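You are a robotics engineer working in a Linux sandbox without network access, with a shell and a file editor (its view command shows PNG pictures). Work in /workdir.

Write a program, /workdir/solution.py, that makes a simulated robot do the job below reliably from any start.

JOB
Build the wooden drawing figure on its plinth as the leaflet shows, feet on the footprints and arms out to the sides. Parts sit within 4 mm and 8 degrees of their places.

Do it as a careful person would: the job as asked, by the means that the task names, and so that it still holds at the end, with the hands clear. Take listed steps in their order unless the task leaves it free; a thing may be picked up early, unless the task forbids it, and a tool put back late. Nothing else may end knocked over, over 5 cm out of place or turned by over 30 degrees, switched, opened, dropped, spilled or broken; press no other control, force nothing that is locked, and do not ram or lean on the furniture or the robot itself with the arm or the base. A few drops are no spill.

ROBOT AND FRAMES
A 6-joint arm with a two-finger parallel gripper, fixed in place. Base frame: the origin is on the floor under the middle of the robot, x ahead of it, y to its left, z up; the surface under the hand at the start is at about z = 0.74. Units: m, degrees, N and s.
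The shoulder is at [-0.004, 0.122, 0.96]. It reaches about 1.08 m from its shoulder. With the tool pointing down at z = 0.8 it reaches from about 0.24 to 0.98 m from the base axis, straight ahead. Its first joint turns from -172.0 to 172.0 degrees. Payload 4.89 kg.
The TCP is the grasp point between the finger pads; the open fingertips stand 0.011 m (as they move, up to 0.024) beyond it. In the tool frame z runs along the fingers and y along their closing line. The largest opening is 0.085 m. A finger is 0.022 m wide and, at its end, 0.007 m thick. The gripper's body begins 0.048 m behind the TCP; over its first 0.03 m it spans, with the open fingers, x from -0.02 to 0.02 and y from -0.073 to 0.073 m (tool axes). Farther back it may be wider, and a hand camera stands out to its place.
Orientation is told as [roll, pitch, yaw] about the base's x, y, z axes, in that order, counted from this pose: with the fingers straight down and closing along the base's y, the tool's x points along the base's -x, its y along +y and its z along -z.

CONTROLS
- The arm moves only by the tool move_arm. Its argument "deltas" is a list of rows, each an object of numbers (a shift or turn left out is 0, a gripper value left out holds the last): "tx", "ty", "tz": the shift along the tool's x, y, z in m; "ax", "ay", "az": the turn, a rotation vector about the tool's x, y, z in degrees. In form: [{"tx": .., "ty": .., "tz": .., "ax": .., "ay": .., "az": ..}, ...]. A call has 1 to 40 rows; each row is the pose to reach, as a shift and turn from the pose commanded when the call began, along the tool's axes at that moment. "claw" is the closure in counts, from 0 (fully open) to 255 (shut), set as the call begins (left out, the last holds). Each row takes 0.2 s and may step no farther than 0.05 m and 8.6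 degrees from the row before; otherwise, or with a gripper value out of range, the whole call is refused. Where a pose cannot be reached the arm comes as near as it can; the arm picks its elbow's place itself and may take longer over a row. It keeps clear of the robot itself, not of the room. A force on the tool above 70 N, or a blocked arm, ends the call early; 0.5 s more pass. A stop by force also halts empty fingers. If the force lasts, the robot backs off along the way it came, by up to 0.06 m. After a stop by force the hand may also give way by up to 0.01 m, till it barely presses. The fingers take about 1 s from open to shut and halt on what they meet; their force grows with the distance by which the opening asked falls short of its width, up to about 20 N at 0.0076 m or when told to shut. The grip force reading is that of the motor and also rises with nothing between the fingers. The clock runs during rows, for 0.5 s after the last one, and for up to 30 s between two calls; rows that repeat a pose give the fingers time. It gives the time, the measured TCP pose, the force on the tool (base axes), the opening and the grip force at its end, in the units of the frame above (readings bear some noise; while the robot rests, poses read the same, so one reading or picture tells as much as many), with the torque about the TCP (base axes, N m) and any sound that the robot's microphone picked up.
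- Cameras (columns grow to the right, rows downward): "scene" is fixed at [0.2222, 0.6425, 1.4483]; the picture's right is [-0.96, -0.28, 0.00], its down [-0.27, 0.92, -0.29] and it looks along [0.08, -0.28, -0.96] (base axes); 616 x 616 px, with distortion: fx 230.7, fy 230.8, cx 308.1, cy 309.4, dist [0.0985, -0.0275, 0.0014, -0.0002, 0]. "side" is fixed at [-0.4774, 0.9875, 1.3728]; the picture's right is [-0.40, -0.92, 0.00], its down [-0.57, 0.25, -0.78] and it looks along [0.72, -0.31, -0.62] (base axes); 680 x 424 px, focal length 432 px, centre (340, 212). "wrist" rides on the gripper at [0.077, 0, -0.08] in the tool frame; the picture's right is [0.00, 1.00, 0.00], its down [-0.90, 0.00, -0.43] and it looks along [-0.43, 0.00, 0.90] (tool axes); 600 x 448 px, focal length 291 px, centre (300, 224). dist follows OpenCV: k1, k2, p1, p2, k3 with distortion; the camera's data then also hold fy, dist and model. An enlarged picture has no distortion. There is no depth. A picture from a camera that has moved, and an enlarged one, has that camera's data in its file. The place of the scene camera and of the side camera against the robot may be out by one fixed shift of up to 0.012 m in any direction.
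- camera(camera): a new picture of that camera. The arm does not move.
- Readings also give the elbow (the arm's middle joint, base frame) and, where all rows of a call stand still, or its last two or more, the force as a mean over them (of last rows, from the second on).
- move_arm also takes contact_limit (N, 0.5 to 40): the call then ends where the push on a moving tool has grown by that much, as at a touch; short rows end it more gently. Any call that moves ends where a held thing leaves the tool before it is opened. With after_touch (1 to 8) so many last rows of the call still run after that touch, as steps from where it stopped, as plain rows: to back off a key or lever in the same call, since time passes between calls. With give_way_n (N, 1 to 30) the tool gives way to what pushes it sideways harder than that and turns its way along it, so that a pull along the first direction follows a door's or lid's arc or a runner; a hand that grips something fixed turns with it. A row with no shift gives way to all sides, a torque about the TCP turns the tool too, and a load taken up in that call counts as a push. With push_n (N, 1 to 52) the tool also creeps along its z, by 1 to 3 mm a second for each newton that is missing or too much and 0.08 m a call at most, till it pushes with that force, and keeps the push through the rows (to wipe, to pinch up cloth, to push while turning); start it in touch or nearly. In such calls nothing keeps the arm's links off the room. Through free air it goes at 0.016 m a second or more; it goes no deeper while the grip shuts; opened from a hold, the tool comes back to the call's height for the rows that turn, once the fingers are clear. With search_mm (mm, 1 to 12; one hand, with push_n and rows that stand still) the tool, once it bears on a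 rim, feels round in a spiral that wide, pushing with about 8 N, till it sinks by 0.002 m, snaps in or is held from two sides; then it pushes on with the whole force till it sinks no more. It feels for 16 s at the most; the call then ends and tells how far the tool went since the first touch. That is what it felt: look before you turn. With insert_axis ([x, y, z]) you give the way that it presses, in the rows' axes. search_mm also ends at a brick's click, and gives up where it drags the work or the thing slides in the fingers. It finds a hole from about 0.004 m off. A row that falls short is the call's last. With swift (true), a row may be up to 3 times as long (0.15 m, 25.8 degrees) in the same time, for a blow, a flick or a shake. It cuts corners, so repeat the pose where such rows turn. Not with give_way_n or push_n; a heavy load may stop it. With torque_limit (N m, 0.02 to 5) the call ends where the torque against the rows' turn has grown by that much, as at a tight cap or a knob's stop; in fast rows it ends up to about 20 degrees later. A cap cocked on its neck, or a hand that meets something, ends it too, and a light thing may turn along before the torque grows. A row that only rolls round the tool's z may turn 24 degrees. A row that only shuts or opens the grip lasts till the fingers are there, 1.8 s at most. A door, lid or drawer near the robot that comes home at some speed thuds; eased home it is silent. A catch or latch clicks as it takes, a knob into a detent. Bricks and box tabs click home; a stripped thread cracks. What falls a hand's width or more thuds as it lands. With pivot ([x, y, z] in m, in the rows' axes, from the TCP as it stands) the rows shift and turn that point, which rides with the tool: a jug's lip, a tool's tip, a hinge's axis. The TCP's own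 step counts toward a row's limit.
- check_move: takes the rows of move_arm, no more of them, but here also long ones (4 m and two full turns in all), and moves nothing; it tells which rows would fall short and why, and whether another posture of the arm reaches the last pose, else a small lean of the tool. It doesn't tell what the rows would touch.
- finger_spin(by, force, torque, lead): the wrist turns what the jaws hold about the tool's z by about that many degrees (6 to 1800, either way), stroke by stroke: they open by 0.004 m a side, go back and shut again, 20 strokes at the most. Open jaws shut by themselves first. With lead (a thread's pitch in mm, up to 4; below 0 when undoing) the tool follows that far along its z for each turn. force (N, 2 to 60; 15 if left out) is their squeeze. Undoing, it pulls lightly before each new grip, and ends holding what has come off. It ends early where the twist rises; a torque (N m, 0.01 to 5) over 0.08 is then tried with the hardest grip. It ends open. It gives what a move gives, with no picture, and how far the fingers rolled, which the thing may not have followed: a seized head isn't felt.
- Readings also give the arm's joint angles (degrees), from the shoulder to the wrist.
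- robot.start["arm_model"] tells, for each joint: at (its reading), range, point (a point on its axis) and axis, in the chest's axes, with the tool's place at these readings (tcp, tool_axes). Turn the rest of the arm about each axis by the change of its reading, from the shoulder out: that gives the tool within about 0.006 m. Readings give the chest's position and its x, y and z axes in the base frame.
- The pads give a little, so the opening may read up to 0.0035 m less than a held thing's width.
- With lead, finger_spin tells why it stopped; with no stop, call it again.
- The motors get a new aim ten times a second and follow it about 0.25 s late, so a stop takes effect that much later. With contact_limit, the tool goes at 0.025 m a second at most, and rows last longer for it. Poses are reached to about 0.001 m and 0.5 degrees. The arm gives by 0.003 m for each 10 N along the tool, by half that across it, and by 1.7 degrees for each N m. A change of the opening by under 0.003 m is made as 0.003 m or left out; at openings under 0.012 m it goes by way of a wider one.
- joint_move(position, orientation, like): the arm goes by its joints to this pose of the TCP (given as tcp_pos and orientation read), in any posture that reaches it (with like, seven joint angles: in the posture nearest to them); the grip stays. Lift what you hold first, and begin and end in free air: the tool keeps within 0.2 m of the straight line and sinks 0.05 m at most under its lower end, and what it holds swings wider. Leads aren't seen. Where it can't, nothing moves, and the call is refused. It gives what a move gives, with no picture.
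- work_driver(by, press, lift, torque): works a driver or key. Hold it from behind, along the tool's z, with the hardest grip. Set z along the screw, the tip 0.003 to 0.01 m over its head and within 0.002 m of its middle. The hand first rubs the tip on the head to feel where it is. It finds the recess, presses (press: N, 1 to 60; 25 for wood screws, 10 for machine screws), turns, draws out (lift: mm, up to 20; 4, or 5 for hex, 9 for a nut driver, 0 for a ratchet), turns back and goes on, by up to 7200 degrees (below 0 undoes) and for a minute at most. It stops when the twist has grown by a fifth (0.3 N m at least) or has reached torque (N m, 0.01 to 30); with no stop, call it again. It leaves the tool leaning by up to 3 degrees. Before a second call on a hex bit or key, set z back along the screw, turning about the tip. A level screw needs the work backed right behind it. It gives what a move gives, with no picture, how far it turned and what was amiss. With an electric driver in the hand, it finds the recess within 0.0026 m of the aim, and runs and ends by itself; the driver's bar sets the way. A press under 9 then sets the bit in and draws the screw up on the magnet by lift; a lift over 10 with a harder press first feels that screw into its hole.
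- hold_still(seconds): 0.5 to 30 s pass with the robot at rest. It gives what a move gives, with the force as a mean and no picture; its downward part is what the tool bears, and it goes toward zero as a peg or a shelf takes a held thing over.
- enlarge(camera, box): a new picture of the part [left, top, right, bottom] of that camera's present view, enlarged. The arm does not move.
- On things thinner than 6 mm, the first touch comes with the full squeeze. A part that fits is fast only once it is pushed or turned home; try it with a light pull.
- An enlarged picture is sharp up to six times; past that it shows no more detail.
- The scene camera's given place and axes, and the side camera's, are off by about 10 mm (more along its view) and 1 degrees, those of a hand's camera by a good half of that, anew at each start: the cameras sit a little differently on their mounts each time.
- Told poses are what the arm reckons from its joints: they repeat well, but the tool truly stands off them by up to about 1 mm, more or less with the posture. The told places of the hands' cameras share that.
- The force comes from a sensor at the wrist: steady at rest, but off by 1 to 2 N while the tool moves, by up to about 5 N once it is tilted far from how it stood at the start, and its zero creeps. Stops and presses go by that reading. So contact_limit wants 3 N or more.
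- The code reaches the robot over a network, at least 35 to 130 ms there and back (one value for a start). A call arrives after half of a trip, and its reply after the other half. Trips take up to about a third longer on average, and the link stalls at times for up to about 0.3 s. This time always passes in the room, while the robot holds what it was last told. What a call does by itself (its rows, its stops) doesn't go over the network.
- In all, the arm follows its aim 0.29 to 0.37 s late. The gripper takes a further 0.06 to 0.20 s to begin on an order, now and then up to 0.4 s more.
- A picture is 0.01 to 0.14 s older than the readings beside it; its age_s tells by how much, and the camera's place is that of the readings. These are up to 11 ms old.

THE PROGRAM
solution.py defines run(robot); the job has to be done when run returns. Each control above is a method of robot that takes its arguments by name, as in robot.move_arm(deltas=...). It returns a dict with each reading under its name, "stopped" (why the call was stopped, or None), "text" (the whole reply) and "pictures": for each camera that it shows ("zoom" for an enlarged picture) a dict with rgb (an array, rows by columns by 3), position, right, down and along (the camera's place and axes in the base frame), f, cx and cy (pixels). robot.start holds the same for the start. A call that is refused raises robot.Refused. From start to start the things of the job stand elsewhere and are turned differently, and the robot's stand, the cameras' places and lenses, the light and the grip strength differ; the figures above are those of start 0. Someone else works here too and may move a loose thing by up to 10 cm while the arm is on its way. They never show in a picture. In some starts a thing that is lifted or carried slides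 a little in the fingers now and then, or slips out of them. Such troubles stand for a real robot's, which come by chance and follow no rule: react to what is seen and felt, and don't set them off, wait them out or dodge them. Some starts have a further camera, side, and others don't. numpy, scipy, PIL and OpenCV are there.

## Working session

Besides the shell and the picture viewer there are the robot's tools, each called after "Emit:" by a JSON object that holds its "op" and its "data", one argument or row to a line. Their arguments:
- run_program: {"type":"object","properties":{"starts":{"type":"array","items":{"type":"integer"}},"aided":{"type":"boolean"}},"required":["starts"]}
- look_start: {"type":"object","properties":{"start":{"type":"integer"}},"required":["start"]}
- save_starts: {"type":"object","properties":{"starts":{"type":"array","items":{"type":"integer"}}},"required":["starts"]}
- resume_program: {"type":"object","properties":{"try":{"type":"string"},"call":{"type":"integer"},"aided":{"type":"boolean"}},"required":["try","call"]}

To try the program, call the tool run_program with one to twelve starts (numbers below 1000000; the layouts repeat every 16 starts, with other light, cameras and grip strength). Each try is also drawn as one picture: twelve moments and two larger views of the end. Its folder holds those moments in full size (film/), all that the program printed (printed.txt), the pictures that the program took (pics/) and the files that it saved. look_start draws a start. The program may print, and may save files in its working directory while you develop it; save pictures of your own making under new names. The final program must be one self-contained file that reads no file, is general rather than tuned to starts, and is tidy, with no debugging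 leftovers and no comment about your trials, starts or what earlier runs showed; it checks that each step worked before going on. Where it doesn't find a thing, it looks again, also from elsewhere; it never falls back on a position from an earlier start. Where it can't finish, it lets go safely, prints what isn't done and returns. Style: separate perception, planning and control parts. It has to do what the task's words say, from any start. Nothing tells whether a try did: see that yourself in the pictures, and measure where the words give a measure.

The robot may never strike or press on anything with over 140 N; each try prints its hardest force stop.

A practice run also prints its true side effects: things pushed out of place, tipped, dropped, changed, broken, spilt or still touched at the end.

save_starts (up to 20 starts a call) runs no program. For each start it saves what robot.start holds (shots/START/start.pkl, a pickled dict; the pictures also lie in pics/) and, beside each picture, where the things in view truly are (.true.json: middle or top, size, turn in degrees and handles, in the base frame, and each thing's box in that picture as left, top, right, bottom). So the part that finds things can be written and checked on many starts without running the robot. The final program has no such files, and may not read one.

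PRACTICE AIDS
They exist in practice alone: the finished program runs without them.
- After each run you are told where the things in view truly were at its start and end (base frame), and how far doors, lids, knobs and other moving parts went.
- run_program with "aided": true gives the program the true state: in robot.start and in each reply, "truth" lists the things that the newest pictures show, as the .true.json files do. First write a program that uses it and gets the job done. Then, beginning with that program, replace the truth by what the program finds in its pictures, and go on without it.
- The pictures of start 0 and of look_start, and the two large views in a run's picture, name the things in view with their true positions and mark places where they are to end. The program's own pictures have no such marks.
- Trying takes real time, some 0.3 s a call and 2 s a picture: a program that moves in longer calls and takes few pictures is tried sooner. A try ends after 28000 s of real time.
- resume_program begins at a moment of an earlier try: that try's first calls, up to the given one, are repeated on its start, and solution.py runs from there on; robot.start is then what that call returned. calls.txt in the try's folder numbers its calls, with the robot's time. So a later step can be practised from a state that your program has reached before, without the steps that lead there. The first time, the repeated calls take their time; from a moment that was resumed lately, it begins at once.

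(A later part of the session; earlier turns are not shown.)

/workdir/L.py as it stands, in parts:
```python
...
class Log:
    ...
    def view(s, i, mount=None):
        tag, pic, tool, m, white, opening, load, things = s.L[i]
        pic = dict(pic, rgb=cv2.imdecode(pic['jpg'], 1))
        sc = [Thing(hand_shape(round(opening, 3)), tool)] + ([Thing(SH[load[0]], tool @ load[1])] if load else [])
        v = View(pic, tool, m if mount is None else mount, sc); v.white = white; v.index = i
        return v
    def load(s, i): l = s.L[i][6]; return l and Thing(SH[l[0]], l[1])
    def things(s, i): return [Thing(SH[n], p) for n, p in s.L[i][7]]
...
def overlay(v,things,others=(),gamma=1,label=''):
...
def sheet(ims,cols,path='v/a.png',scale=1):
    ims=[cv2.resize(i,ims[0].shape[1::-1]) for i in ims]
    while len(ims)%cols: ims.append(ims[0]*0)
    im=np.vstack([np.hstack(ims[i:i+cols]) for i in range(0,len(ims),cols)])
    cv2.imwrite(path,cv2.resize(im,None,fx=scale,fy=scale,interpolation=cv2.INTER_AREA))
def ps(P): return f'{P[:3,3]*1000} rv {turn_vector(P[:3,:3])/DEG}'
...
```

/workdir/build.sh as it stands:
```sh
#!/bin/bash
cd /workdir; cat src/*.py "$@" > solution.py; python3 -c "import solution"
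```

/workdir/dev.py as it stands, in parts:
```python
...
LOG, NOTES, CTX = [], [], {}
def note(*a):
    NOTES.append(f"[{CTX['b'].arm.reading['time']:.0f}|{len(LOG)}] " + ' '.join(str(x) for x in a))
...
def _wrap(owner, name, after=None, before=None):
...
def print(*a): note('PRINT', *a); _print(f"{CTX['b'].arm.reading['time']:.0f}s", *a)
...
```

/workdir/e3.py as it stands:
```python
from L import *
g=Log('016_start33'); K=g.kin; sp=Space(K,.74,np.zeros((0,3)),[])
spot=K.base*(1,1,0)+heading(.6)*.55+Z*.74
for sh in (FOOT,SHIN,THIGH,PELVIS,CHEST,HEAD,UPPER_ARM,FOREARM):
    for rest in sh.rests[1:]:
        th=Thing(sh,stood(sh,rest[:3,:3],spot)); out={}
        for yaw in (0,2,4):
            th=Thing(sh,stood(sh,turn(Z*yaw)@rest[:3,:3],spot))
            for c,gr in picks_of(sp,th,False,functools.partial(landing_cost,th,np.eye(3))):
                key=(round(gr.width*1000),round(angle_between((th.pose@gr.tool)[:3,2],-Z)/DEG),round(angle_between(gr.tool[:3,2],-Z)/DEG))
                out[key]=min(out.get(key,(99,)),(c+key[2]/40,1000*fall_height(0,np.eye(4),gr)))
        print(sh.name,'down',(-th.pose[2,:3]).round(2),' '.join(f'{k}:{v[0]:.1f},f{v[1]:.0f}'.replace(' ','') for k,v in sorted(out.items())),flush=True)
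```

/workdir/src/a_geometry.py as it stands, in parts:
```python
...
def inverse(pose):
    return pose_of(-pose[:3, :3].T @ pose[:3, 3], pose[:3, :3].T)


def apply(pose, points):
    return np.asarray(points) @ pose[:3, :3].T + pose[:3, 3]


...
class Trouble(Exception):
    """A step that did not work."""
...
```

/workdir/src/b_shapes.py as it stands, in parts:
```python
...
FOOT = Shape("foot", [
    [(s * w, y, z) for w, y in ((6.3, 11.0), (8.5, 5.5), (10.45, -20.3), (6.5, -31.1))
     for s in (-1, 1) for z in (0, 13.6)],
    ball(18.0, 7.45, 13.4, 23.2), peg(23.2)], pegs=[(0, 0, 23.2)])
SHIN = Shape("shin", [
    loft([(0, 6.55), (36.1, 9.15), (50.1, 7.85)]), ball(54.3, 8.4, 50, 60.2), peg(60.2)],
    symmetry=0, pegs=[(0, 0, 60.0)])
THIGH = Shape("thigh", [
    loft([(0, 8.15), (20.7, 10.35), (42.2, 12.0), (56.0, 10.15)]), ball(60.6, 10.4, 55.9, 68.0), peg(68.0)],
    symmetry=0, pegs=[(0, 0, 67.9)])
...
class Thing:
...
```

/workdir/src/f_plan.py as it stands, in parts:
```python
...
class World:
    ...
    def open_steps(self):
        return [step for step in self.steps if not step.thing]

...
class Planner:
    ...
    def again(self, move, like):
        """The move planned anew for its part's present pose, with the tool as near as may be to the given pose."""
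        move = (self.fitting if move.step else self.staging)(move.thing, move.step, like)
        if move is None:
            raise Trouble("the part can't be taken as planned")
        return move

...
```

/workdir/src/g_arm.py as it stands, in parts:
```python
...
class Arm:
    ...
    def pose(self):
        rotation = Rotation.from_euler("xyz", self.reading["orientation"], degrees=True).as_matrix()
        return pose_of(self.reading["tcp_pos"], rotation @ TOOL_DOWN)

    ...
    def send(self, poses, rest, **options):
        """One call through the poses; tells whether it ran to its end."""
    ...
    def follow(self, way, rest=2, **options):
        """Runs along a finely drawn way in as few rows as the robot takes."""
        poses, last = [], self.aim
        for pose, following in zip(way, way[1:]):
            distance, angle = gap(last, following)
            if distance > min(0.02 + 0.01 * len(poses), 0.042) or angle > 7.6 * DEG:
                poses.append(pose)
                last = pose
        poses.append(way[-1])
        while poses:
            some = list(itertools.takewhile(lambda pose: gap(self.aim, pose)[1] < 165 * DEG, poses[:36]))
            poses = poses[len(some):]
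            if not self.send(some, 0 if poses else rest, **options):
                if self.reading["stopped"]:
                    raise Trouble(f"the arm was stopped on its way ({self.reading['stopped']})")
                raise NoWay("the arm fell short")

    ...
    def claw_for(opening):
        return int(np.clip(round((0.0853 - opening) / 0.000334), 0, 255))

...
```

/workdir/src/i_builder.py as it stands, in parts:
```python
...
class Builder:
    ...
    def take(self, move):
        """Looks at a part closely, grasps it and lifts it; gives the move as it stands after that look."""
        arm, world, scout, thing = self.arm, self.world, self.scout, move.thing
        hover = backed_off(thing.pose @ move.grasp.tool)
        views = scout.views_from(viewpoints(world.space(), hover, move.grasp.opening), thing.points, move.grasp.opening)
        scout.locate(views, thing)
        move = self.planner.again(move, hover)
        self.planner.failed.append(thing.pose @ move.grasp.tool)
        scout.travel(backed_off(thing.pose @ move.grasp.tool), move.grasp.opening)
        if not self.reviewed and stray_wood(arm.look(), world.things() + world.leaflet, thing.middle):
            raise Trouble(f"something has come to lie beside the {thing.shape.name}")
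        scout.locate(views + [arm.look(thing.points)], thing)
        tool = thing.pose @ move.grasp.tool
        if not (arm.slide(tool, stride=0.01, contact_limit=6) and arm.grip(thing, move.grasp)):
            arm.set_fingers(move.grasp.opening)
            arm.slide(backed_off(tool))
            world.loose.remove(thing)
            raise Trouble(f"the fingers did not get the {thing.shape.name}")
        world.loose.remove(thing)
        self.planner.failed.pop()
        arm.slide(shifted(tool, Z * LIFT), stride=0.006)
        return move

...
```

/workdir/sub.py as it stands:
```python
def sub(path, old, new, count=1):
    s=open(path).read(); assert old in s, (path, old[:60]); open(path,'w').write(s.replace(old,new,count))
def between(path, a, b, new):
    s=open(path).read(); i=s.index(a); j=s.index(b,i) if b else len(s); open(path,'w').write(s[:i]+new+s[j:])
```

```bash
cd /workdir && python3 - <<'EOF'
import json,glob
f=sorted(glob.glob('shots/6/**/*scene*.true.json',recursive=True))[0]
d=json.load(open(f)); print(type(d)); 
for t in (d if isinstance(d,list) else d.get('things',d))[:20]: print(str(t)[:260])
EOF
cat > q.py <<'EOF'
from sub import *
p='src/g_arm.py'
sub(p,'''        """Runs along a finely drawn way in as few rows as the robot takes."""
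        poses, last = [], self.aim
''','''        """Runs along a finely drawn way, more slowly with a part in the fingers."""
        poses, last, stride = [], self.aim, 0.024 if self.load else 0.042
''')
sub(p,"min(0.02 + 0.01 * len(poses), 0.042)","min(0.02 + 0.01 * len(poses), stride)")
p='src/i_builder.py'
sub(p,'''        move = self.planner.again(move, hover)
        self.planner.failed.append(thing.pose @ move.grasp.tool)
''','''        move = self.planner.again(move, hover)
        self.planner.failed.append(thing.pose @ move.grasp.tool)
''')
EOF
python3 q.py
cat > drop.py <<'EOF'


# ---------------- rehearsal of dropped parts (not part of the final program) ----------------
DROPS = dict(n=0, seen=set())
_old_follow = Arm.follow
def _follow(a, way, rest=2, **k):
    b = CTX['b']
    if 'rng' not in DROPS:
        DROPS['rng'] = np.random.default_rng(int(a.lens['rgb'].sum()))
    rng = DROPS['rng']; step = b.world.open_steps[0] if b.world.open_steps else None
    if a.load and step and step.name not in DROPS['seen'] and len(way) > 8 and a.load.shape is step.shape:
        DROPS['seen'].add(step.name)
        if DROPS['n'] < 5 and rng.random() < (0.25 if step.shape in (FOOT, SHIN, THIGH) else 0.45):
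            DROPS['n'] += 1
            cut = int(rng.integers(1, len(way) - 4)); _old_follow(a, way[:cut], 0)
            th = a.held; a.load = None; DROPS['shape'] = th.shape.name
            note('DROP', step.name, 'from', apply(inverse(b.world.plinth), th.middle)*1000)
            a.load = Thing(th.shape, inverse(a.pose) @ th.pose); keep = a.load
            rows = way[cut:cut + 16:2]
            a.load = None; a.send(rows, 2, claw=a.claw_for(a.grasp.opening))
            raise Trouble(f'the {th.shape.name} was dropped on purpose')
    return _old_follow(a, way, rest, **k)
Arm.follow = _follow
TRUTH = []
def _init(r, b, robot):
    old = robot.enlarge
    def enlarge(**k):
        out = old(**k); TRUTH.append((len(LOG), out.get('truth'))); return out
    robot.enlarge = enlarge
_wrap(Builder, '__init__', _init)
def _reviewed(r, s, p):
    back = inverse(s.world.plinth)
    note('AFTER', [(t.shape.name, (apply(back, t.middle)*1000).round().tolist(), (-t.pose[2, :3]).round(2).tolist()) for t in s.world.loose if t.shape.name == DROPS.get('shape') or not t.upright],
         'missing', [x.name for x in s.world.missing], 'next', s.world.open_steps[0].name if s.world.open_steps else None)
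_wrap(Scout, 'review', _reviewed)
_run2 = run
def run(robot):
    try: _run2(robot)
    finally: pickle.dump(TRUTH, open('truth.pkl', 'wb'))
EOF
./build.sh dev.py drop.py
```

```text
<class 'dict'>
{'name': 'wooden foot', 'centre': [0.175, 0.869, 0.757], 'size': [0.021, 0.042, 0.034], 'yaw': 42.0, 'tilt': 0, 'foot_top_z': [0.74, 0.773], 'box': [84, 356, 119, 373]}
{'name': 'wooden foot', 'centre': [0.092, 0.672, 0.757], 'size': [0.021, 0.042, 0.034], 'yaw': 81.0, 'tilt': 0, 'foot_top_z': [0.74, 0.773], 'box': [161, 449, 190, 482]}
{'name': 'wooden shin', 'centre': [0.259, 0.63, 0.749], 'size': [0.018, 0.018, 0.07], 'yaw': 103.0, 'tilt': 86, 'foot_top_z': [0.734, 0.764], 'box': [242, 352, 262, 394]}
{'name': 'wooden shin', 'centre': [0.547, 0.561, 0.775], 'size': [0.018, 0.018, 0.07], 'yaw': 149.0, 'tilt': 0, 'foot_top_z': [0.74, 0.81], 'box': [345, 233, 356, 257]}
{'name': 'wooden thigh', 'centre': [0.113, 0.753, 0.779], 'size': [0.024, 0.024, 0.078], 'yaw': -121.0, 'tilt': 0, 'foot_top_z': [0.74, 0.818], 'box': [110, 421, 147, 440]}
{'name': 'wooden thigh', 'centre': [0.43, 0.742, 0.751], 'size': [0.024, 0.024, 0.078], 'yaw': -47.0, 'tilt': 86, 'foot_top_z': [0.734, 0.769], 'box': [229, 252, 255, 285]}
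{'name': 'wooden pelvis', 'centre': [0.216, 0.552, 0.767], 'size': [0.054, 0.032, 0.054], 'yaw': -47.0, 'tilt': 0, 'foot_top_z': [0.74, 0.794], 'box': [265, 405, 298, 430]}
{'name': 'wooden chest', 'centre': [0.112, 0.961, 0.779], 'size': [0.088, 0.033, 0.078], 'yaw': -66.0, 'tilt': 0, 'foot_top_z': [0.74, 0.817], 'box': [-3, 364, 47, 388]}
{'name': 'wooden head', 'centre': [0.294, 0.502, 0.76], 'size': [0.03, 0.03, 0.04], 'yaw': 140.0, 'tilt': 0, 'foot_top_z': [0.74, 0.78], 'box': [320, 374, 337, 393]}
{'name': 'wooden upper arm', 'centre': [0.221, 0.912, 0.753], 'size': [0.07, 0.02, 0.026], 'yaw': 160.0, 'tilt': 0, 'foot_top_z': [0.74, 0.766], 'box': [75, 315, 118, 347]}
{'name': 'wooden upper arm', 'centre': [0.366, 0.438, 0.753], 'size': [0.07, 0.02, 0.026], 'yaw': -165.0, 'tilt': 0, 'foot_top_z': [0.74, 0.766], 'box': [370, 341, 385, 381]}
{'name': 'wooden forearm', 'centre': [0.411, 0.603, 0.787], 'size': [0.016, 0.016, 0.07], 'yaw': -35.0, 'tilt': 0, 'foot_top_z': [0.752, 0.822], 'box': [297, 286, 306, 306]}
{'name': 'wooden forearm', 'centre': [0.489, 0.622, 0.787], 'size': [0.016, 0.016, 0.07], 'yaw': -35.0, 'tilt': 0, 'foot_top_z': [0.752, 0.822], 'box': [305, 245, 313, 268]}
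{'name': 'peg board', 'centre': [0.407, 0.642, 0.751], 'size': [0.21, 0.11, 0.022], 'yaw': -35.0, 'tilt': 0, 'foot_top_z': [0.74, 0.762], 'box': [219, 250, 344, 352]}
{'name': 'figure plinth', 'centre': [0.237, 0.746, 0.755], 'size': [0.124, 0.124, 0.03], 'yaw': -45.0, 'tilt': 0, 'foot_top_z': [0.74, 0.77], 'box': [146, 323, 223, 397]}
```

Emit:
{"op": "run_program", "data": {
  "starts": [96,97,98,99,100,101,102,103],
  "aided": true
}}

```text
start 96: the simulator could not run this start; take another

start 97: the program ran to its end; ended at 1381 s after 691 calls; force stops 0; side effects: none; picture: runs/017_start97/film.png
truly, at the start (base frame, m): wooden foot middle [0.713, 0.417, 0.757], turned 109.0 degrees; wooden foot middle [0.737, 0.546, 0.757], turned 167.0 degrees; wooden shin middle [0.432, 0.407, 0.775], turned -39.0 degrees; wooden shin middle [0.475, 0.149, 0.775], turned -59.0 degrees; wooden thigh middle [0.713, 0.325, 0.779], turned -107.0 degrees; wooden thigh middle [0.489, 0.423, 0.779], turned 122.0 degrees; wooden pelvis middle [0.569, 0.583, 0.767], turned -26.0 degrees; wooden chest middle [0.379, 0.486, 0.779], turned 125.0 degrees; wooden head middle [0.731, 0.263, 0.76], turned -99.0 degrees; wooden upper arm middle [0.409, 0.66, 0.753], turned -171.0 degrees; wooden upper arm middle [0.498, 0.211, 0.753], turned -38.0 degrees; wooden forearm middle [0.588, 0.249, 0.787], turned -90.0 degrees; wooden forearm middle [0.647, 0.195, 0.787], turned -90.0 degrees; figure plinth middle [0.595, 0.46, 0.755], turned -90.0 degrees; peg board middle [0.618, 0.275, 0.751], turned -90.0 degrees
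truly, at the end (base frame, m): wooden foot middle [0.593, 0.445, 0.777], turned -90.0 degrees; wooden foot middle [0.593, 0.475, 0.777], turned -90.0 degrees; wooden shin middle [0.603, 0.446, 0.818], turned 20.0 degrees; wooden shin middle [0.603, 0.475, 0.818], turned -15.0 degrees; wooden thigh middle [0.603, 0.475, 0.882], turned 177.0 degrees; wooden thigh middle [0.603, 0.446, 0.882], turned -43.0 degrees; wooden pelvis middle [0.603, 0.46, 0.938], turned -90.0 degrees; wooden chest middle [0.603, 0.46, 0.993], turned 90.0 degrees; wooden head middle [0.615, 0.535, 0.754], turned -54.0 degrees; wooden upper arm middle [0.409, 0.66, 0.753], turned -171.0 degrees; wooden upper arm middle [0.498, 0.211, 0.753], turned -38.0 degrees; wooden forearm middle [0.588, 0.249, 0.787], turned -90.0 degrees; wooden forearm middle [0.647, 0.195, 0.787], turned -90.0 degrees; peg board middle [0.618, 0.275, 0.751], turned -90.0 degrees
520s Trouble: the chest was dropped on purpose.
701s Trouble: the head was dropped on purpose.
764s Trouble: there is no way to take a head to its place.
817s Trouble: there is no way to take a head to its place.
872s Trouble: there is no way to take a head to its place.
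928s Trouble: there is no way to take a head to its place.
984s Trouble: there is no way to take a head to its place.
1040s Trouble: there is no way to take a head to its place.
1096s Trouble: there is no way to take a head to its place.
1152s Trouble: there is no way to take a head to its place.
1207s Trouble: there is no way to take a head to its place.
1263s Trouble: there is no way to take a head to its place.
1318s Trouble: there is no way to take a head to its place.
1374s Trouble: there is no way to take a head to its place.
1380s Not done: head, right upper arm, left upper arm, right forearm, left forearm

start 98: the simulator could not run this start; take another

start 99: the simulator could not run this start; take another

start 100: the simulator could not run this start; take another

start 101: the simulator could not run this start; take another

start 102: the program ran to its end; ended at 1445 s after 696 calls; force stops 0; side effects: none; picture: runs/017_start102/film.png
truly, at the start (base frame, m): wooden foot middle [0.175, 0.869, 0.757], turned 42.0 degrees; wooden foot middle [0.092, 0.672, 0.757], turned 81.0 degrees; wooden shin middle [0.259, 0.63, 0.749], turned 103.0 degrees; wooden shin middle [0.547, 0.561, 0.775], turned 149.0 degrees; wooden thigh middle [0.113, 0.753, 0.779], turned -121.0 degrees; wooden thigh middle [0.43, 0.742, 0.751], turned -47.0 degrees; wooden pelvis middle [0.216, 0.552, 0.767], turned -47.0 degrees; wooden chest middle [0.112, 0.961, 0.779], turned -66.0 degrees; wooden head middle [0.294, 0.502, 0.76], turned 140.0 degrees; wooden upper arm middle [0.221, 0.912, 0.753], turned 160.0 degrees; wooden upper arm middle [0.366, 0.438, 0.753], turned -165.0 degrees; wooden forearm middle [0.411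, 0.603, 0.787], turned -35.0 degrees; wooden forearm middle [0.489, 0.622, 0.787], turned -35.0 degrees; peg board middle [0.407, 0.642, 0.751], turned -35.0 degrees; figure plinth middle [0.237, 0.746, 0.755], turned -45.0 degrees
truly, at the end (base frame, m): wooden foot middle [0.246, 0.734, 0.777], turned -44.0 degrees; wooden foot middle [0.225, 0.755, 0.777], turned -45.0 degrees; wooden shin middle [0.253, 0.741, 0.818], turned -61.0 degrees; wooden shin middle [0.232, 0.762, 0.818], turned -151.0 degrees; wooden thigh middle [0.232, 0.762, 0.882], turned 44.0 degrees; wooden thigh middle [0.253, 0.741, 0.882], turned -89.0 degrees; wooden pelvis middle [0.242, 0.751, 0.938], turned 136.0 degrees; wooden chest middle [0.242, 0.752, 0.993], turned -45.0 degrees; wooden head middle [0.242, 0.752, 1.042], turned 43.0 degrees; wooden upper arm middle [0.199, 0.795, 1.002], turned 135.0 degrees; wooden upper arm middle [0.286, 0.708, 1.002], turned -45.0 degrees; wooden forearm middle [0.177, 0.817, 1.036], turned -45.0 degrees; wooden forearm middle [0.308, 0.687, 1.037], turned 136.0 degrees
331s Trouble: the foot was dropped on purpose.
430s The left foot has slid in the fingers.
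674s Trouble: the fingers did not get the thigh.
975s Trouble: the head was dropped on purpose.
1224s Trouble: the upper arm was dropped on purpose.
1445s The figure is built.

start 103: the program ran to its end; ended at 1404 s after 667 calls; force stops 0; side effects: none; picture: runs/017_start103/film.png
truly, at the start (base frame, m): wooden foot middle [0.097, 0.591, 0.757], turned 54.0 degrees; wooden foot middle [-0.002, 0.761, 0.757], turned -1.0 degrees; wooden shin middle [0.137, 0.791, 0.775], turned 89.0 degrees; wooden shin middle [0.259, 0.536, 0.787], turned 68.0 degrees; wooden thigh middle [0.514, 0.459, 0.779], turned 133.0 degrees; wooden thigh middle [0.441, 0.575, 0.779], turned 135.0 degrees; wooden pelvis middle [0.247, 0.758, 0.767], turned -46.0 degrees; wooden chest middle [-0.017, 0.594, 0.779], turned -38.0 degrees; wooden head middle [0.198, 0.815, 0.76], turned -26.0 degrees; wooden upper arm middle [0.329, 0.678, 0.753], turned -6.0 degrees; wooden upper arm middle [0.424, 0.316, 0.753], turned 51.0 degrees; wooden forearm middle [0.345, 0.46, 0.787], turned -36.0 degrees; wooden forearm middle [0.423, 0.477, 0.787], turned -36.0 degrees; figure plinth middle [0.201, 0.64, 0.755], turned -45.0 degrees
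truly, at the end (base frame, m): wooden foot middle [0.21, 0.628, 0.777], turned -45.0 degrees; wooden foot middle [0.189, 0.648, 0.777], turned -45.0 degrees; wooden shin middle [0.196, 0.656, 0.818], turned 104.0 degrees; wooden shin middle [0.218, 0.635, 0.818], turned -59.0 degrees; wooden thigh middle [0.218, 0.634, 0.882], turned 113.0 degrees; wooden thigh middle [0.196, 0.656, 0.882], turned 76.0 degrees; wooden pelvis middle [0.207, 0.645, 0.938], turned -44.0 degrees; wooden chest middle [0.207, 0.645, 0.993], turned 135.0 degrees; wooden head middle [0.207, 0.645, 1.042], turned -117.0 degrees; wooden upper arm middle [0.251, 0.602, 1.002], turned -45.0 degrees; wooden upper arm middle [0.164, 0.689, 1.002], turned 136.0 degrees; wooden forearm middle [0.273, 0.58, 1.036], turned -46.0 degrees; wooden forearm middle [0.142, 0.71, 1.036], turned -46.0 degrees; figure plinth middle [0.201, 0.64, 0.755], turned -45.0 degrees; peg board middle [0.342, 0.5, 0.751], turned -36.0 degrees
350s Trouble: the shin was dropped on purpose.
527s Trouble: the thigh was dropped on purpose.
779s Trouble: the chest was dropped on purpose.
1180s Trouble: the forearm was dropped on purpose.
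1317s The left forearm has slid in the fingers.
1404s The figure is built.
```

```bash
cd /workdir; ls runs | grep 017; ls runs/017_start96 runs/017_start97; free -m; dmesg 2>/dev/null | tail -5; for s in 97 102 103; do echo == $s; grep -E "DROP|AFTER|=====|PRINT|SLID|STOP|SHORT|gone|stray" runs/017_start$s/notes.txt | cut -c1-210 | head -60; done
```

```text
017_start100
017_start101
017_start102
017_start103
017_start96
017_start97
017_start98
017_start99
runs/017_start96:
pics
printed.txt
solution.py

runs/017_start97:
calls.txt
film
film.png
log.pkl
notes.txt
pics
printed.txt
solution.py
truth.pkl
               total        used        free      shared  buff/cache   available
Mem:            3984         312        3720          13         152        3672
Swap:              0           0           0
== 97
[138|62] ===== right foot [0.74 0.54 0.75] cost 0.40 lean 0 -> 0 w 0.042100000000000005 to [0.6  0.47 0.76]
[219|70] ===== left foot [0.71 0.42 0.75] cost 0.38 lean 0 -> 0 w 0.042100000000000005 to [0.6  0.44 0.76]
[262|79] ===== right shin [0.48 0.15 0.77] cost 0.00 lean 0 -> 0 w 0.0183 to [0.6  0.47 0.78]
[308|88] ===== left shin [0.43 0.41 0.77] cost 0.01 lean 0 -> 0 w 0.0183 to [0.6  0.44 0.78]
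[352|97] ===== right thigh [0.71 0.32 0.78] cost 0.01 lean 0 -> 0 w 0.024 to [0.6  0.48 0.84]
[397|106] ===== left thigh [0.49 0.42 0.78] cost 0.06 lean 0 -> 0 w 0.024 to [0.6  0.45 0.84]
[446|115] ===== pelvis [0.57 0.58 0.76] cost 0.12 lean 0 -> 0 w 0.032600000000000004 to [0.6  0.46 0.91]
[490|124] ===== chest [0.38 0.48 0.77] cost 0.01 lean 0 -> 0 w 0.0332 to [0.6  0.46 0.96]
[517|128] DROP chest from [ -31.43 -208.36  117.44]
[520|128] PRINT Trouble: the chest was dropped on purpose.
[587|143] AFTER [('chest', [-82.0, -183.0, 17.0], [-0.18, 0.98, -0.05])] missing [] next chest
[587|143] ===== stage chest [0.41 0.54 0.76] cost 7.71 lean 30 -> 57 w 0.0147 to [0.53 0.62 0.74]
[623|147]   STOP stopped in row 12: the force on the tool changed by as much  [] 0.0148 [516.  620.9 820.6] [-0.5  0.2 -0.4]
[628|147] ===== chest [0.53 0.62 0.77] cost 0.00 lean 0 -> 0 w 0.0332 to [0.6  0.46 0.96]
[672|156] ===== head [0.73 0.26 0.76] cost 0.01 lean 0 -> 0 w 0.0293 to [0.6  0.46 1.02]
[698|160] DROP head from [108.2  109.7  215.05]
[701|160]   STOP None ['heard: thud'] 0.0416 [ 693.2  369.  1001.8] [ 0.63 -0.43 -0.33]
[701|160] PRINT Trouble: the head was dropped on purpose.
[764|175] AFTER [('head', [-75.0, 20.0, 15.0], [-0.59, -0.79, -0.16])] missing [] next head
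[764|175] PRINT Trouble: there is no way to take a head to its place.
[817|187] AFTER [('head', [-75.0, 20.0, 15.0], [-0.59, -0.79, -0.16])] missing [] next head
[817|187] PRINT Trouble: there is no way to take a head to its place.
[872|199] AFTER [('head', [-75.0, 20.0, 15.0], [-0.59, -0.79, -0.16])] missing [] next head
[872|199] PRINT Trouble: there is no way to take a head to its place.
[928|211] AFTER [('head', [-75.0, 20.0, 15.0], [-0.59, -0.79, -0.16])] missing [] next head
[928|211] PRINT Trouble: there is no way to take a head to its place.
[984|223] AFTER [('head', [-75.0, 20.0, 15.0], [-0.59, -0.79, -0.16])] missing [] next head
[984|223] PRINT Trouble: there is no way to take a head to its place.
[1040|235] AFTER [('head', [-75.0, 20.0, 15.0], [-0.59, -0.79, -0.16])] missing [] next head
[1040|235] PRINT Trouble: there is no way to take a head to its place.
[1096|247] AFTER [('head', [-75.0, 20.0, 15.0], [-0.59, -0.79, -0.16])] missing [] next head
[1096|247] PRINT Trouble: there is no way to take a head to its place.
[1152|259] AFTER [('head', [-75.0, 20.0, 15.0], [-0.59, -0.79, -0.16])] missing [] next head
[1152|259] PRINT Trouble: there is no way to take a head to its place.
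[1207|271] AFTER [('head', [-75.0, 20.0, 15.0], [-0.59, -0.79, -0.16])] missing [] next head
[1207|271] PRINT Trouble: there is no way to take a head to its place.
[1263|283] AFTER [('head', [-75.0, 20.0, 15.0], [-0.59, -0.79, -0.16])] missing [] next head
[1263|283] PRINT Trouble: there is no way to take a head to its place.
[1318|295] AFTER [('head', [-75.0, 20.0, 15.0], [-0.59, -0.79, -0.16])] missing [] next head
[1318|295] PRINT Trouble: there is no way to take a head to its place.
[1374|307] AFTER [('head', [-75.0, 20.0, 15.0], [-0.59, -0.79, -0.16])] missing [] next head
[1374|307] PRINT Trouble: there is no way to take a head to its place.
[1380|307] PRINT Not done: head, right upper arm, left upper arm, right forearm, left forearm
== 102
[151|62] ===== stage chest [0.11 0.96 0.77] cost 2.00 lean 20 -> 19 w 0.0332 to [0.   0.78 0.74]
[217|66]   STOP stopped in row 11: the force on the tool changed by as much  [] 0.0328 [  1.3 783.4 790.2] [0.2 0.8 1. ]
[222|66] ===== stage upper arm [0.22 0.91 0.75] cost 3.64 lean 10 -> 9 w 0.0692 to [0.38 0.51 0.74]
[254|71]   STOP stopped in row 9: the force on the tool changed by as much a [] 0.0695 [363.2 525.2 759.7] [-0.5  0.8  1. ]
[258|71] ===== right foot [0.09 0.67 0.75] cost 0.41 lean 0 -> 0 w 0.042100000000000005 to [0.23 0.76 0.76]
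[302|80] ===== left foot [0.17 0.87 0.75] cost 0.42 lean 0 -> 0 w 0.042100000000000005 to [0.25 0.74 0.76]
[328|84] DROP left foot from [-113.94   34.51  100.62]
[331|84] PRINT Trouble: the foot was dropped on purpose.
[398|99] AFTER [('thigh', [141.0, 132.0, 11.0], [-0.83, 0.55, -0.07]), ('shin', [99.0, -64.0, 9.0], [0.94, -0.34, -0.08]), ('foot', [-122.0, 36.0, 9.0], [-0.0, 0.0, -1.0])] missing [] next left foot
[398|99] ===== left foot [0.18 0.86 0.75] cost 0.40 lean 0 -> 0 w 0.042100000000000005 to [0.25 0.74 0.76]
[430|105]   SLID [-2.45 -0.31  3.35] rv [-0.31 -0.96  0.06] 0.89
[430|105] PRINT The left foot has slid in the fingers.
[441|106]   STOP stopped in row 11: the force on the tool changed by as much  [] 0.042 [101.2 620.8 766.1] [-0.3  0.4  0.1]
[445|106] ===== left foot [0.1  0.62 0.75] cost 0.43 lean 0 -> 0 w 0.042100000000000005 to [0.25 0.74 0.76]
[481|115] ===== right shin [0.55 0.56 0.77] cost 0.00 lean 0 -> 0 w 0.0183 to [0.23 0.76 0.78]
[528|124] ===== stage shin [0.26 0.63 0.75] cost 4.29 lean 20 -> 65 w 0.0183 to [0.1  0.62 0.74]
[558|129]   STOP stopped in row 9: the force on the tool changed by as much a [] 0.0185 [120.9 627.3 780.6] [ 1.6 -1.  -1.6]
[562|129] ===== left shin [0.1  0.62 0.77] cost 0.01 lean 0 -> 0 w 0.0183 to [0.25 0.74 0.78]
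[609|138] ===== right thigh [0.11 0.75 0.78] cost 0.00 lean 0 -> 0 w 0.024 to [0.23 0.76 0.84]
[654|147] ===== stage thigh [0.43 0.74 0.75] cost 0.48 lean 0 -> 0 w 0.024 to [0.1  0.63 0.75]
[671|151]   STOP stopped in row 8: the force on the tool changed by as much a [] 0.0367 [434.8 742.9 768.7] [-0.41 -2.45  5.52]
[674|151] PRINT Trouble: the fingers did not get the thigh.
[736|166] AFTER [('thigh', [140.0, 132.0, 12.0], [-0.62, 0.78, -0.06])] missing [] next left thigh
[736|166] ===== stage thigh [0.43 0.74 0.75] cost 1.97 lean 0 -> 0 w 0.024 to [0.1  0.63 0.75]
[764|170]   SLID [-1.16  0.29  1.64] rv [  2.3  -11.17  -0.2 ] 0.87
[770|170]   STOP stopped in row 12: the force on the tool changed by as much  [] 0.0231 [ 85.5 671.2 766.2] [ 0.2  0.2 -0.1]
[774|170] ===== stage thigh [0.08 0.66 0.75] cost 5.14 lean 38 -> 47 w 0.024 to [0.1  0.62 0.74]
[804|175]   STOP stopped in row 10: the force on the tool changed by as much  [] 0.0231 [ 87.8 629.5 791.4] [-1.3  1.2  0.6]
[809|175] ===== left thigh [0.1  0.62 0.77] cost 0.07 lean 0 -> 0 w 0.024 to [0.25 0.74 0.84]
[856|184] ===== pelvis [0.22 0.55 0.76] cost 0.14 lean 0 -> 0 w 0.032600000000000004 to [0.24 0.75 0.91]
[902|193] ===== chest [0.   0.78 0.77] cost 0.01 lean 0 -> 0 w 0.0332 to [0.24 0.75 0.95]
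[946|202] ===== head [0.29 0.5  0.76] cost 0.00 lean 0 -> 0 w 0.0293 to [0.24 0.75 1.02]
[972|206] DROP head from [ 160.65 -190.03  235.58]
[975|206]   STOP None ['heard: thud'] 0.042 [ 221.9  536.8 1009.4] [-0.34 -0.52 -0.67]
[975|206] PRINT Trouble: the head was dropped on purpose.
[1040|221] AFTER [('head', [272.0, -124.0, 15.0], [-0.8, -0.58, -0.15])] missing [] next head
[1040|221] ===== stage head [0.34 0.47 0.75] cost 5.96 lean 20 -> 61 w 0.0293 to [0.06 0.78 0.74]
[1097|225]   STOP stopped in row 12: the force on the tool changed by as much  [] 0.0283 [ 76.5 770.7 765.5] [ 1.3 -2.1  1.1]
[1101|225] ===== head [0.06 0.78 0.76] cost 0.00 lean 0 -> 0 w 0.0293 to [0.24 0.75 1.02]
[1147|234] ===== right upper arm [0.36 0.52 0.75] cost 0.41 lean 0 -> 0 w 0.016100000000000003 to [0.22 0.78 0.99]
[1198|243] ===== left upper arm [0.37 0.44 0.75] cost 0.42 lean 0 -> 0 w 0.016100000000000003 to [0.27 0.73 0.99]
[1221|247] DROP left upper arm from [312.21 -95.46 170.48]
[1224|247]   STOP None ['heard: thud'] 0.0283 [ 385.8  455.1 1012.7] [-0.6  -0.45 -0.72]
[1224|247] PRINT Trouble: the upper arm was dropped on purpose.
[1289|262] AFTER [('upper arm', [340.0, 43.0, 8.0], [0.0, 0.0, -1.0])] missing [] next left upper arm
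[1289|262] ===== left upper arm [0.51 0.53 0.75] cost 1.70 lean 0 -> 0 w 0.016100000000000003 to [0.27 0.73 0.99]
[1332|270] ===== right forearm [0.41 0.6  0.78] cost 1.74 lean 10 -> 4 w 0.009000000000000001 to [0.18 0.81 1.  ]
[1380|279] ===== left forearm [0.49 0.62 0.78] cost 0.12 lean 0 -> 4 w 0.009000000000000001 to [0.3  0.69 1.  ]
[1445|291] PRINT The figure is built.
== 103
[162|66] ===== right foot [-0.    0.76  0.75] cost 0.36 lean 0 -> 0 w 0.042100000000000005 to [0.2  0.66 0.76]
[232|74] ===== left foot [0.1  0.59 0.75] cost 0.54 lean 0 -> 0 w 0.042100000000000005 to [0.22 0.63 0.76]
[280|83] ===== right shin [0.13 0.79 0.77] cost 0.00 lean 0 -> 0 w 0.0183 to [0.2  0.66 0.78]
[325|92] ===== left shin [0.26 0.54 0.78] cost 0.01 lean 0 -> 0 w 0.0183 to [0.22 0.63 0.78]
[348|96] DROP left shin from [106.56 -31.91 176.13]
[350|96]   STOP None ['heard: thud'] 0.0313 [228.4 573.3 935.4] [ 0.33 -0.54 -0.52]
[350|96] PRINT Trouble: the shin was dropped on purpose.
[409|110] AFTER [('shin', [104.0, -31.0, 45.0], [0.0, -0.0, -1.0])] missing [] next left shin
[409|110] ===== left shin [0.25 0.54 0.78] cost 0.01 lean 0 -> 0 w 0.0183 to [0.22 0.63 0.78]
[457|118] ===== right thigh [0.44 0.58 0.78] cost 0.00 lean 0 -> 0 w 0.024 to [0.2  0.66 0.84]
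[499|127] ===== left thigh [0.51 0.46 0.77] cost 0.05 lean 0 -> 0 w 0.024 to [0.22 0.63 0.84]
[524|131] DROP left thigh from [111.95  47.1  266.77]
[527|131]   STOP None ['heard: thud'] 0.0364 [ 239.5  619.7 1025.3] [-0.01 -0.08 -0.56]
[527|131] PRINT Trouble: the thigh was dropped on purpose.
[587|145] AFTER [('thigh', [110.0, 94.0, 12.0], [-0.95, 0.3, -0.08])] missing [] next left thigh
[587|145] ===== stage thigh [0.35 0.63 0.75] cost 0.45 lean 0 -> 0 w 0.024 to [0.07 0.48 0.75]
[621|149]   STOP stopped in row 10: the force on the tool changed by as much  [] 0.0231 [ 91.6 508.7 765.4] [-0.3 -0.4  0.3]
[626|149] ===== stage thigh [0.1  0.5  0.75] cost 5.13 lean 38 -> 47 w 0.024 to [0.16 0.46 0.74]
[658|154]   STOP stopped in row 9: the force on the tool changed by as much a [] 0.0228 [146.3 477.2 791. ] [0.4 0.4 0.7]
[663|154] ===== left thigh [0.16 0.46 0.77] cost 0.06 lean 0 -> 0 w 0.024 to [0.22 0.63 0.84]
[716|163] ===== pelvis [0.25 0.76 0.76] cost 0.13 lean 0 -> 0 w 0.032600000000000004 to [0.21 0.64 0.91]
[754|172] ===== chest [-0.02  0.59  0.77] cost 0.01 lean 0 -> 0 w 0.0332 to [0.21 0.64 0.95]
[776|176] DROP chest from [-121.31 -186.6   213.83]
[779|176]   STOP None ['heard: thud'] 0.0459 [ 20.9 558.6 987.9] [ 0.13 -0.41 -0.22]
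[779|176] PRINT Trouble: the chest was dropped on purpose.
[842|190] AFTER [('chest', [-126.0, -162.0, 17.0], [-0.17, 0.98, -0.05])] missing [] next chest
[842|190] ===== stage chest [-0.    0.61  0.76] cost 7.24 lean 20 -> 66 w 0.0147 to [0.04 0.58 0.74]
[894|194]   STOP stopped in row 11: the force on the tool changed by as much  [] 0.015 [ 43.8 570.1 817.2] [-0.7 -3.3  2.9]
[898|194] ===== chest [0.04 0.58 0.77] cost 0.01 lean 0 -> 0 w 0.0332 to [0.21 0.64 0.95]
[942|203] ===== head [0.2  0.81 0.76] cost 1.78 lean 10 -> 9 w 0.0293 to [0.21 0.64 1.02]
[991|212] ===== right upper arm [0.42 0.32 0.75] cost 0.45 lean 0 -> 0 w 0.016100000000000003 to [0.18 0.67 0.99]
[1041|221] ===== left upper arm [0.33 0.68 0.75] cost 2.33 lean 10 -> 9 w 0.016100000000000003 to [0.23 0.62 0.99]
[1094|230] ===== right forearm [0.42 0.48 0.78] cost 0.14 lean 0 -> 5 w 0.009000000000000001 to [0.14 0.71 1.  ]
[1148|239] ===== left forearm [0.35 0.46 0.78] cost 0.15 lean 0 -> 5 w 0.009000000000000001 to [0.27 0.58 1.  ]
[1178|243] DROP left forearm from [ 90.08 -46.06 298.49]
[1180|243]   STOP None ['heard: thud'] 0.0221 [ 221.7  573.7 1107.4] [ 0.08 -0.89 -0.33]
[1180|243] PRINT Trouble: the forearm was dropped on purpose.
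[1240|257] AFTER [('forearm', [62.0, -110.0, 8.0], [-0.23, -0.97, 0.06])] missing [] next left forearm
[1240|257] ===== stage forearm [0.17 0.52 0.75] cost 8.13 lean 30 -> 63 w 0.0152 to [0.02 0.62 0.74]
[1279|261]   STOP stopped in row 10: the force on the tool changed by as much  [] 0.0143 [ -1.5 636.6 766.2] [0.3 1.5 0.9]
[1284|261] ===== left forearm [0.02 0.62 0.77] cost 0.13 lean 0 -> 5 w 0.009000000000000001 to [0.27 0.58 1.  ]
[1317|268]   SLID [-2.96 -0.11  3.16] rv [-0.22  1.21  0.04] 0.88
[1317|268] PRINT The left forearm has slid in the fingers.
[1339|269] ===== left forearm [0.02 0.62 0.77] cost 0.16 lean 0 -> 6 w 0.009000000000000001 to [0.27 0.58 1.  ]
[1404|281] PRINT The figure is built.
```

```bash
cd /workdir && for s in 96 98 99 100 101; do echo "== $s"; cat runs/017_start$s/printed.txt | tail -5; ls runs/017_start$s/pics | wc -l;  ls -la --time-style=full-iso runs/017_start$s/pics | tail -1;  ls -la --time-style=full-iso runs/017_start$s | tail -3; done; ls -la --time-style=full-iso runs/017_start97 runs/017_start102 runs/017_start103 | grep -E "notes|solution"; ps aux --sort=-rss | head -5; cat /sys/fs/cgroup/memory.max /sys/fs/cgroup/memory.peak /sys/fs/cgroup/memory.events 2>/dev/null
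```

```text
== 96
130
-rw-r--r-- 1 agent agent 377076 1970-01-01 00:00:00.000000000 +0000 101_zoom.png
drwxr-xr-x  2 agent agent   4096 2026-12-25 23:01:09.372977104 +0000 pics
-rw-r--r--  1 agent agent      0 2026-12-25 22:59:17.810902442 +0000 printed.txt
-rw-r--r--  1 agent agent 112438 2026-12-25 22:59:17.437978832 +0000 solution.py
== 98
130
-rw-r--r-- 1 agent agent 358527 1970-01-01 00:00:00.000000000 +0000 100_zoom.png
drwxr-xr-x  2 agent agent   4096 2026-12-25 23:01:05.359707774 +0000 pics
-rw-r--r--  1 agent agent      0 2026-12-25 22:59:17.680508046 +0000 printed.txt
-rw-r--r--  1 agent agent 112438 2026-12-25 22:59:17.302836145 +0000 solution.py
== 99
136
-rw-r--r-- 1 agent agent 370052 1970-01-01 00:00:00.000000000 +0000 103_zoom.png
drwxr-xr-x  2 agent agent   4096 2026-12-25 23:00:54.104012933 +0000 pics
-rw-r--r--  1 agent agent      0 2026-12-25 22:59:15.200999172 +0000 printed.txt
-rw-r--r--  1 agent agent 112438 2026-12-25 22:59:14.859082328 +0000 solution.py
== 100
108
-rw-r--r-- 1 agent agent 382496 1970-01-01 00:00:00.000000000 +0000 095_zoom.png
drwxr-xr-x  2 agent agent   4096 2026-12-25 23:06:49.698921501 +0000 pics
-rw-r--r--  1 agent agent      0 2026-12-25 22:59:43.460401255 +0000 printed.txt
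-rw-r--r--  1 agent agent 112438 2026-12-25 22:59:43.079111952 +0000 solution.py
== 101
130
-rw-r--r-- 1 agent agent 375384 1970-01-01 00:00:00.000000000 +0000 101_zoom.png
drwxr-xr-x  2 agent agent   4096 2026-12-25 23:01:07.473404296 +0000 pics
-rw-r--r--  1 agent agent      0 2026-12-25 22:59:17.944236554 +0000 printed.txt
-rw-r--r--  1 agent agent 112438 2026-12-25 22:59:17.589343120 +0000 solution.py
-rw-r--r--  1 agent agent    25673 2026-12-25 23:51:06.612686216 +0000 notes.txt
-rw-r--r--  1 agent agent   112438 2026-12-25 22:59:44.025985189 +0000 solution.py
-rw-r--r--  1 agent agent    25000 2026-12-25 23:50:20.088484119 +0000 notes.txt
-rw-r--r--  1 agent agent   112438 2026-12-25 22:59:44.448563622 +0000 solution.py
-rw-r--r--  1 agent agent    14944 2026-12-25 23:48:14.211658835 +0000 notes.txt
-rw-r--r--  1 agent agent   112438 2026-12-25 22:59:41.241639588 +0000 solution.py
USER       PID %CPU %MEM    VSZ   RSS TTY      STAT START   TIME COMMAND
root         1  0.3  0.3  65556 13556 ?        S<Ll 19:30   1:00 /process_api --firecracker-init --addr 0.0.0.0:2024 --max-ws-buffer-size 32768 --block-local-connections --log-vsock-port 5002 --control-vsock-port 5001 --listen-vsock-port 2024 --tcp-readiness-only --auth-required
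agent     8560  0.0  0.1   7112  4220 ?        R    23:56   0:00 ps aux --sort=-rss
agent      446  0.0  0.0   6200  3632 ?        Ss   19:30   0:00 bash /dev/fd/3
```

View /workdir/runs/017_start97/film.png

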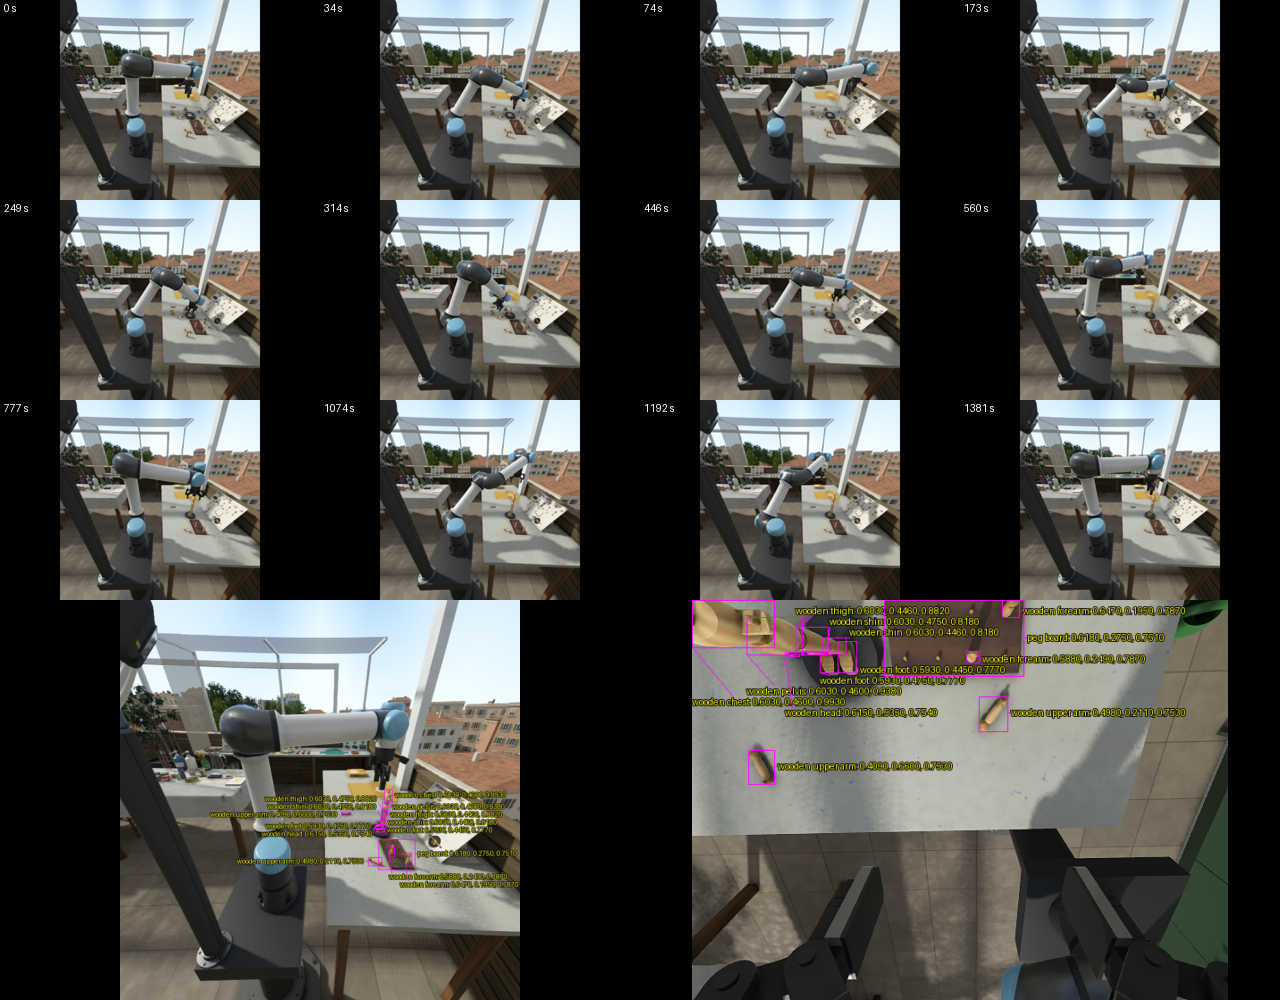

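```bash
cd /workdir && grep -A8 -E "^\[(654|736)\|" runs/017_start102/notes.txt | cut -c1-200 | head -40; cat > q.py <<'EOF'
from L import *
g=Log('017_start102'); ims=[]
for i in (147,148,149,150,166,167,168,169):
    v=g.view(i); T=g.things(min(i+1,150) if i<160 else i); print(i,g.L[i][0],ps(v.tool))
    ims.append(overlay(v,[t for t in T if t.shape is THIGH and not t.upright],T,.7,i))
sheet(ims,4,scale=.7)
EOF
python3 q.py
```

```text
[654|147]   fig [145, 146] right thigh state [-0.1  -0.04  0.44] off [-0.24 -0.43  0.94] rv [-0.13 -0.1  -0.  ] 0.95 396
[654|147] ===== stage thigh [0.43 0.74 0.75] cost 0.48 lean 0 -> 0 w 0.024 to [0.1  0.63 0.75]
[663|149]   locate [147, 148] thigh [-0.69  0.23  0.85] [-1.03 -0.4  -0.21] 0.89 0.99
[667|151]   locate [147, 148, 150] thigh [0.02 0.04 0.02] [18.99  0.01  1.39] 0.9 0.93
[671|151]   STOP stopped in row 8: the force on the tool changed by as much a [] 0.0367 [434.8 742.9 768.7] [-0.41 -2.45  5.52]
[674|151] PRINT Trouble: the fingers did not get the thigh.
[674|151] REVIEW [0.45 0.73 0.81]
[698|156]   fig [153, 154, 155] left shin state [-0.4   0.43 -0.53] off [-0.79  0.07  0.32] rv [ 0.08 -0.06  0.  ] 0.85 387
[698|156]   fig [153, 154, 155] right thigh state [ 0.19 -0.1   0.04] off [-0.03 -0.36  0.55] rv [-0.05 -0.02 -0.  ] 0.9 573
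[698|156] search [0.24 0.75 0.74]
[736|166] ident [163, 164, 165] [0.43 0.74] thigh~:0.66
[736|166] found ['thigh~']
[736|166] found []
[736|166] AFTER [('thigh', [140.0, 132.0, 12.0], [-0.62, 0.78, -0.06])] missing [] next left thigh
[736|166] ===== stage thigh [0.43 0.74 0.75] cost 1.97 lean 0 -> 0 w 0.024 to [0.1  0.63 0.75]
[744|168]   locate [166, 167] thigh [-0.89  0.19  0.78] [ 4.6  -0.85  0.01] 0.92 0.99
[748|169]   locate [166, 167, 168] thigh [-0.01 -0.08  0.03] [0.37 0.15 0.04] 0.85 0.9
[754|169]   grip True 0.0229 0.024 F [-0.19 -0.29  0.19]
[764|170]   held 169 tight [0.03 0.37 0.11] [-0.12 -0.04  0.  ] perp 0.07 ray 0.11 0.37 50
[764|170]   held 169 loose [-0.44  0.39 -1.06] [ 1.7  -2.47 -0.  ] perp -0.26 ray 0.90 0.56 77
[764|170]   SLID [-1.16  0.29  1.64] rv [  2.3  -11.17  -0.2 ] 0.87
[770|170]   STOP stopped in row 12: the force on the tool changed by as much  [] 0.0231 [ 85.5 671.2 766.2] [ 0.2  0.2 -0.1]
[770|170]   release F [ 0.2  0.2 -0.1]
147 views_from/take/carry_out [420.8 804.7 814.9] rv [-87.73 156.97   0.15]
148 views_from/take/carry_out [489.3 762.2 814.2] rv [-87.73 156.97   0.15]
149 take/carry_out/advance [430.9 744.7 815.6] rv [-87.73 156.97   0.15]
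150 take/carry_out/advance [430.9 744.7 815.6] rv [-87.73 156.97   0.15]
166 views_from/take/carry_out [420.6 804.2 814.5] rv [  87.9  -156.96   -0.27]
167 views_from/take/carry_out [488.4 762.5 815. ] rv [  87.86 -156.89   -0.2 ]
168 take/carry_out/advance [430.8 743.7 815.5] rv [  87.9  -156.96   -0.27]
169 check_grasp/set_down/carry_out [ 83.6 669.  794.4] rv [ 111.09 -141.43    0.19]
```

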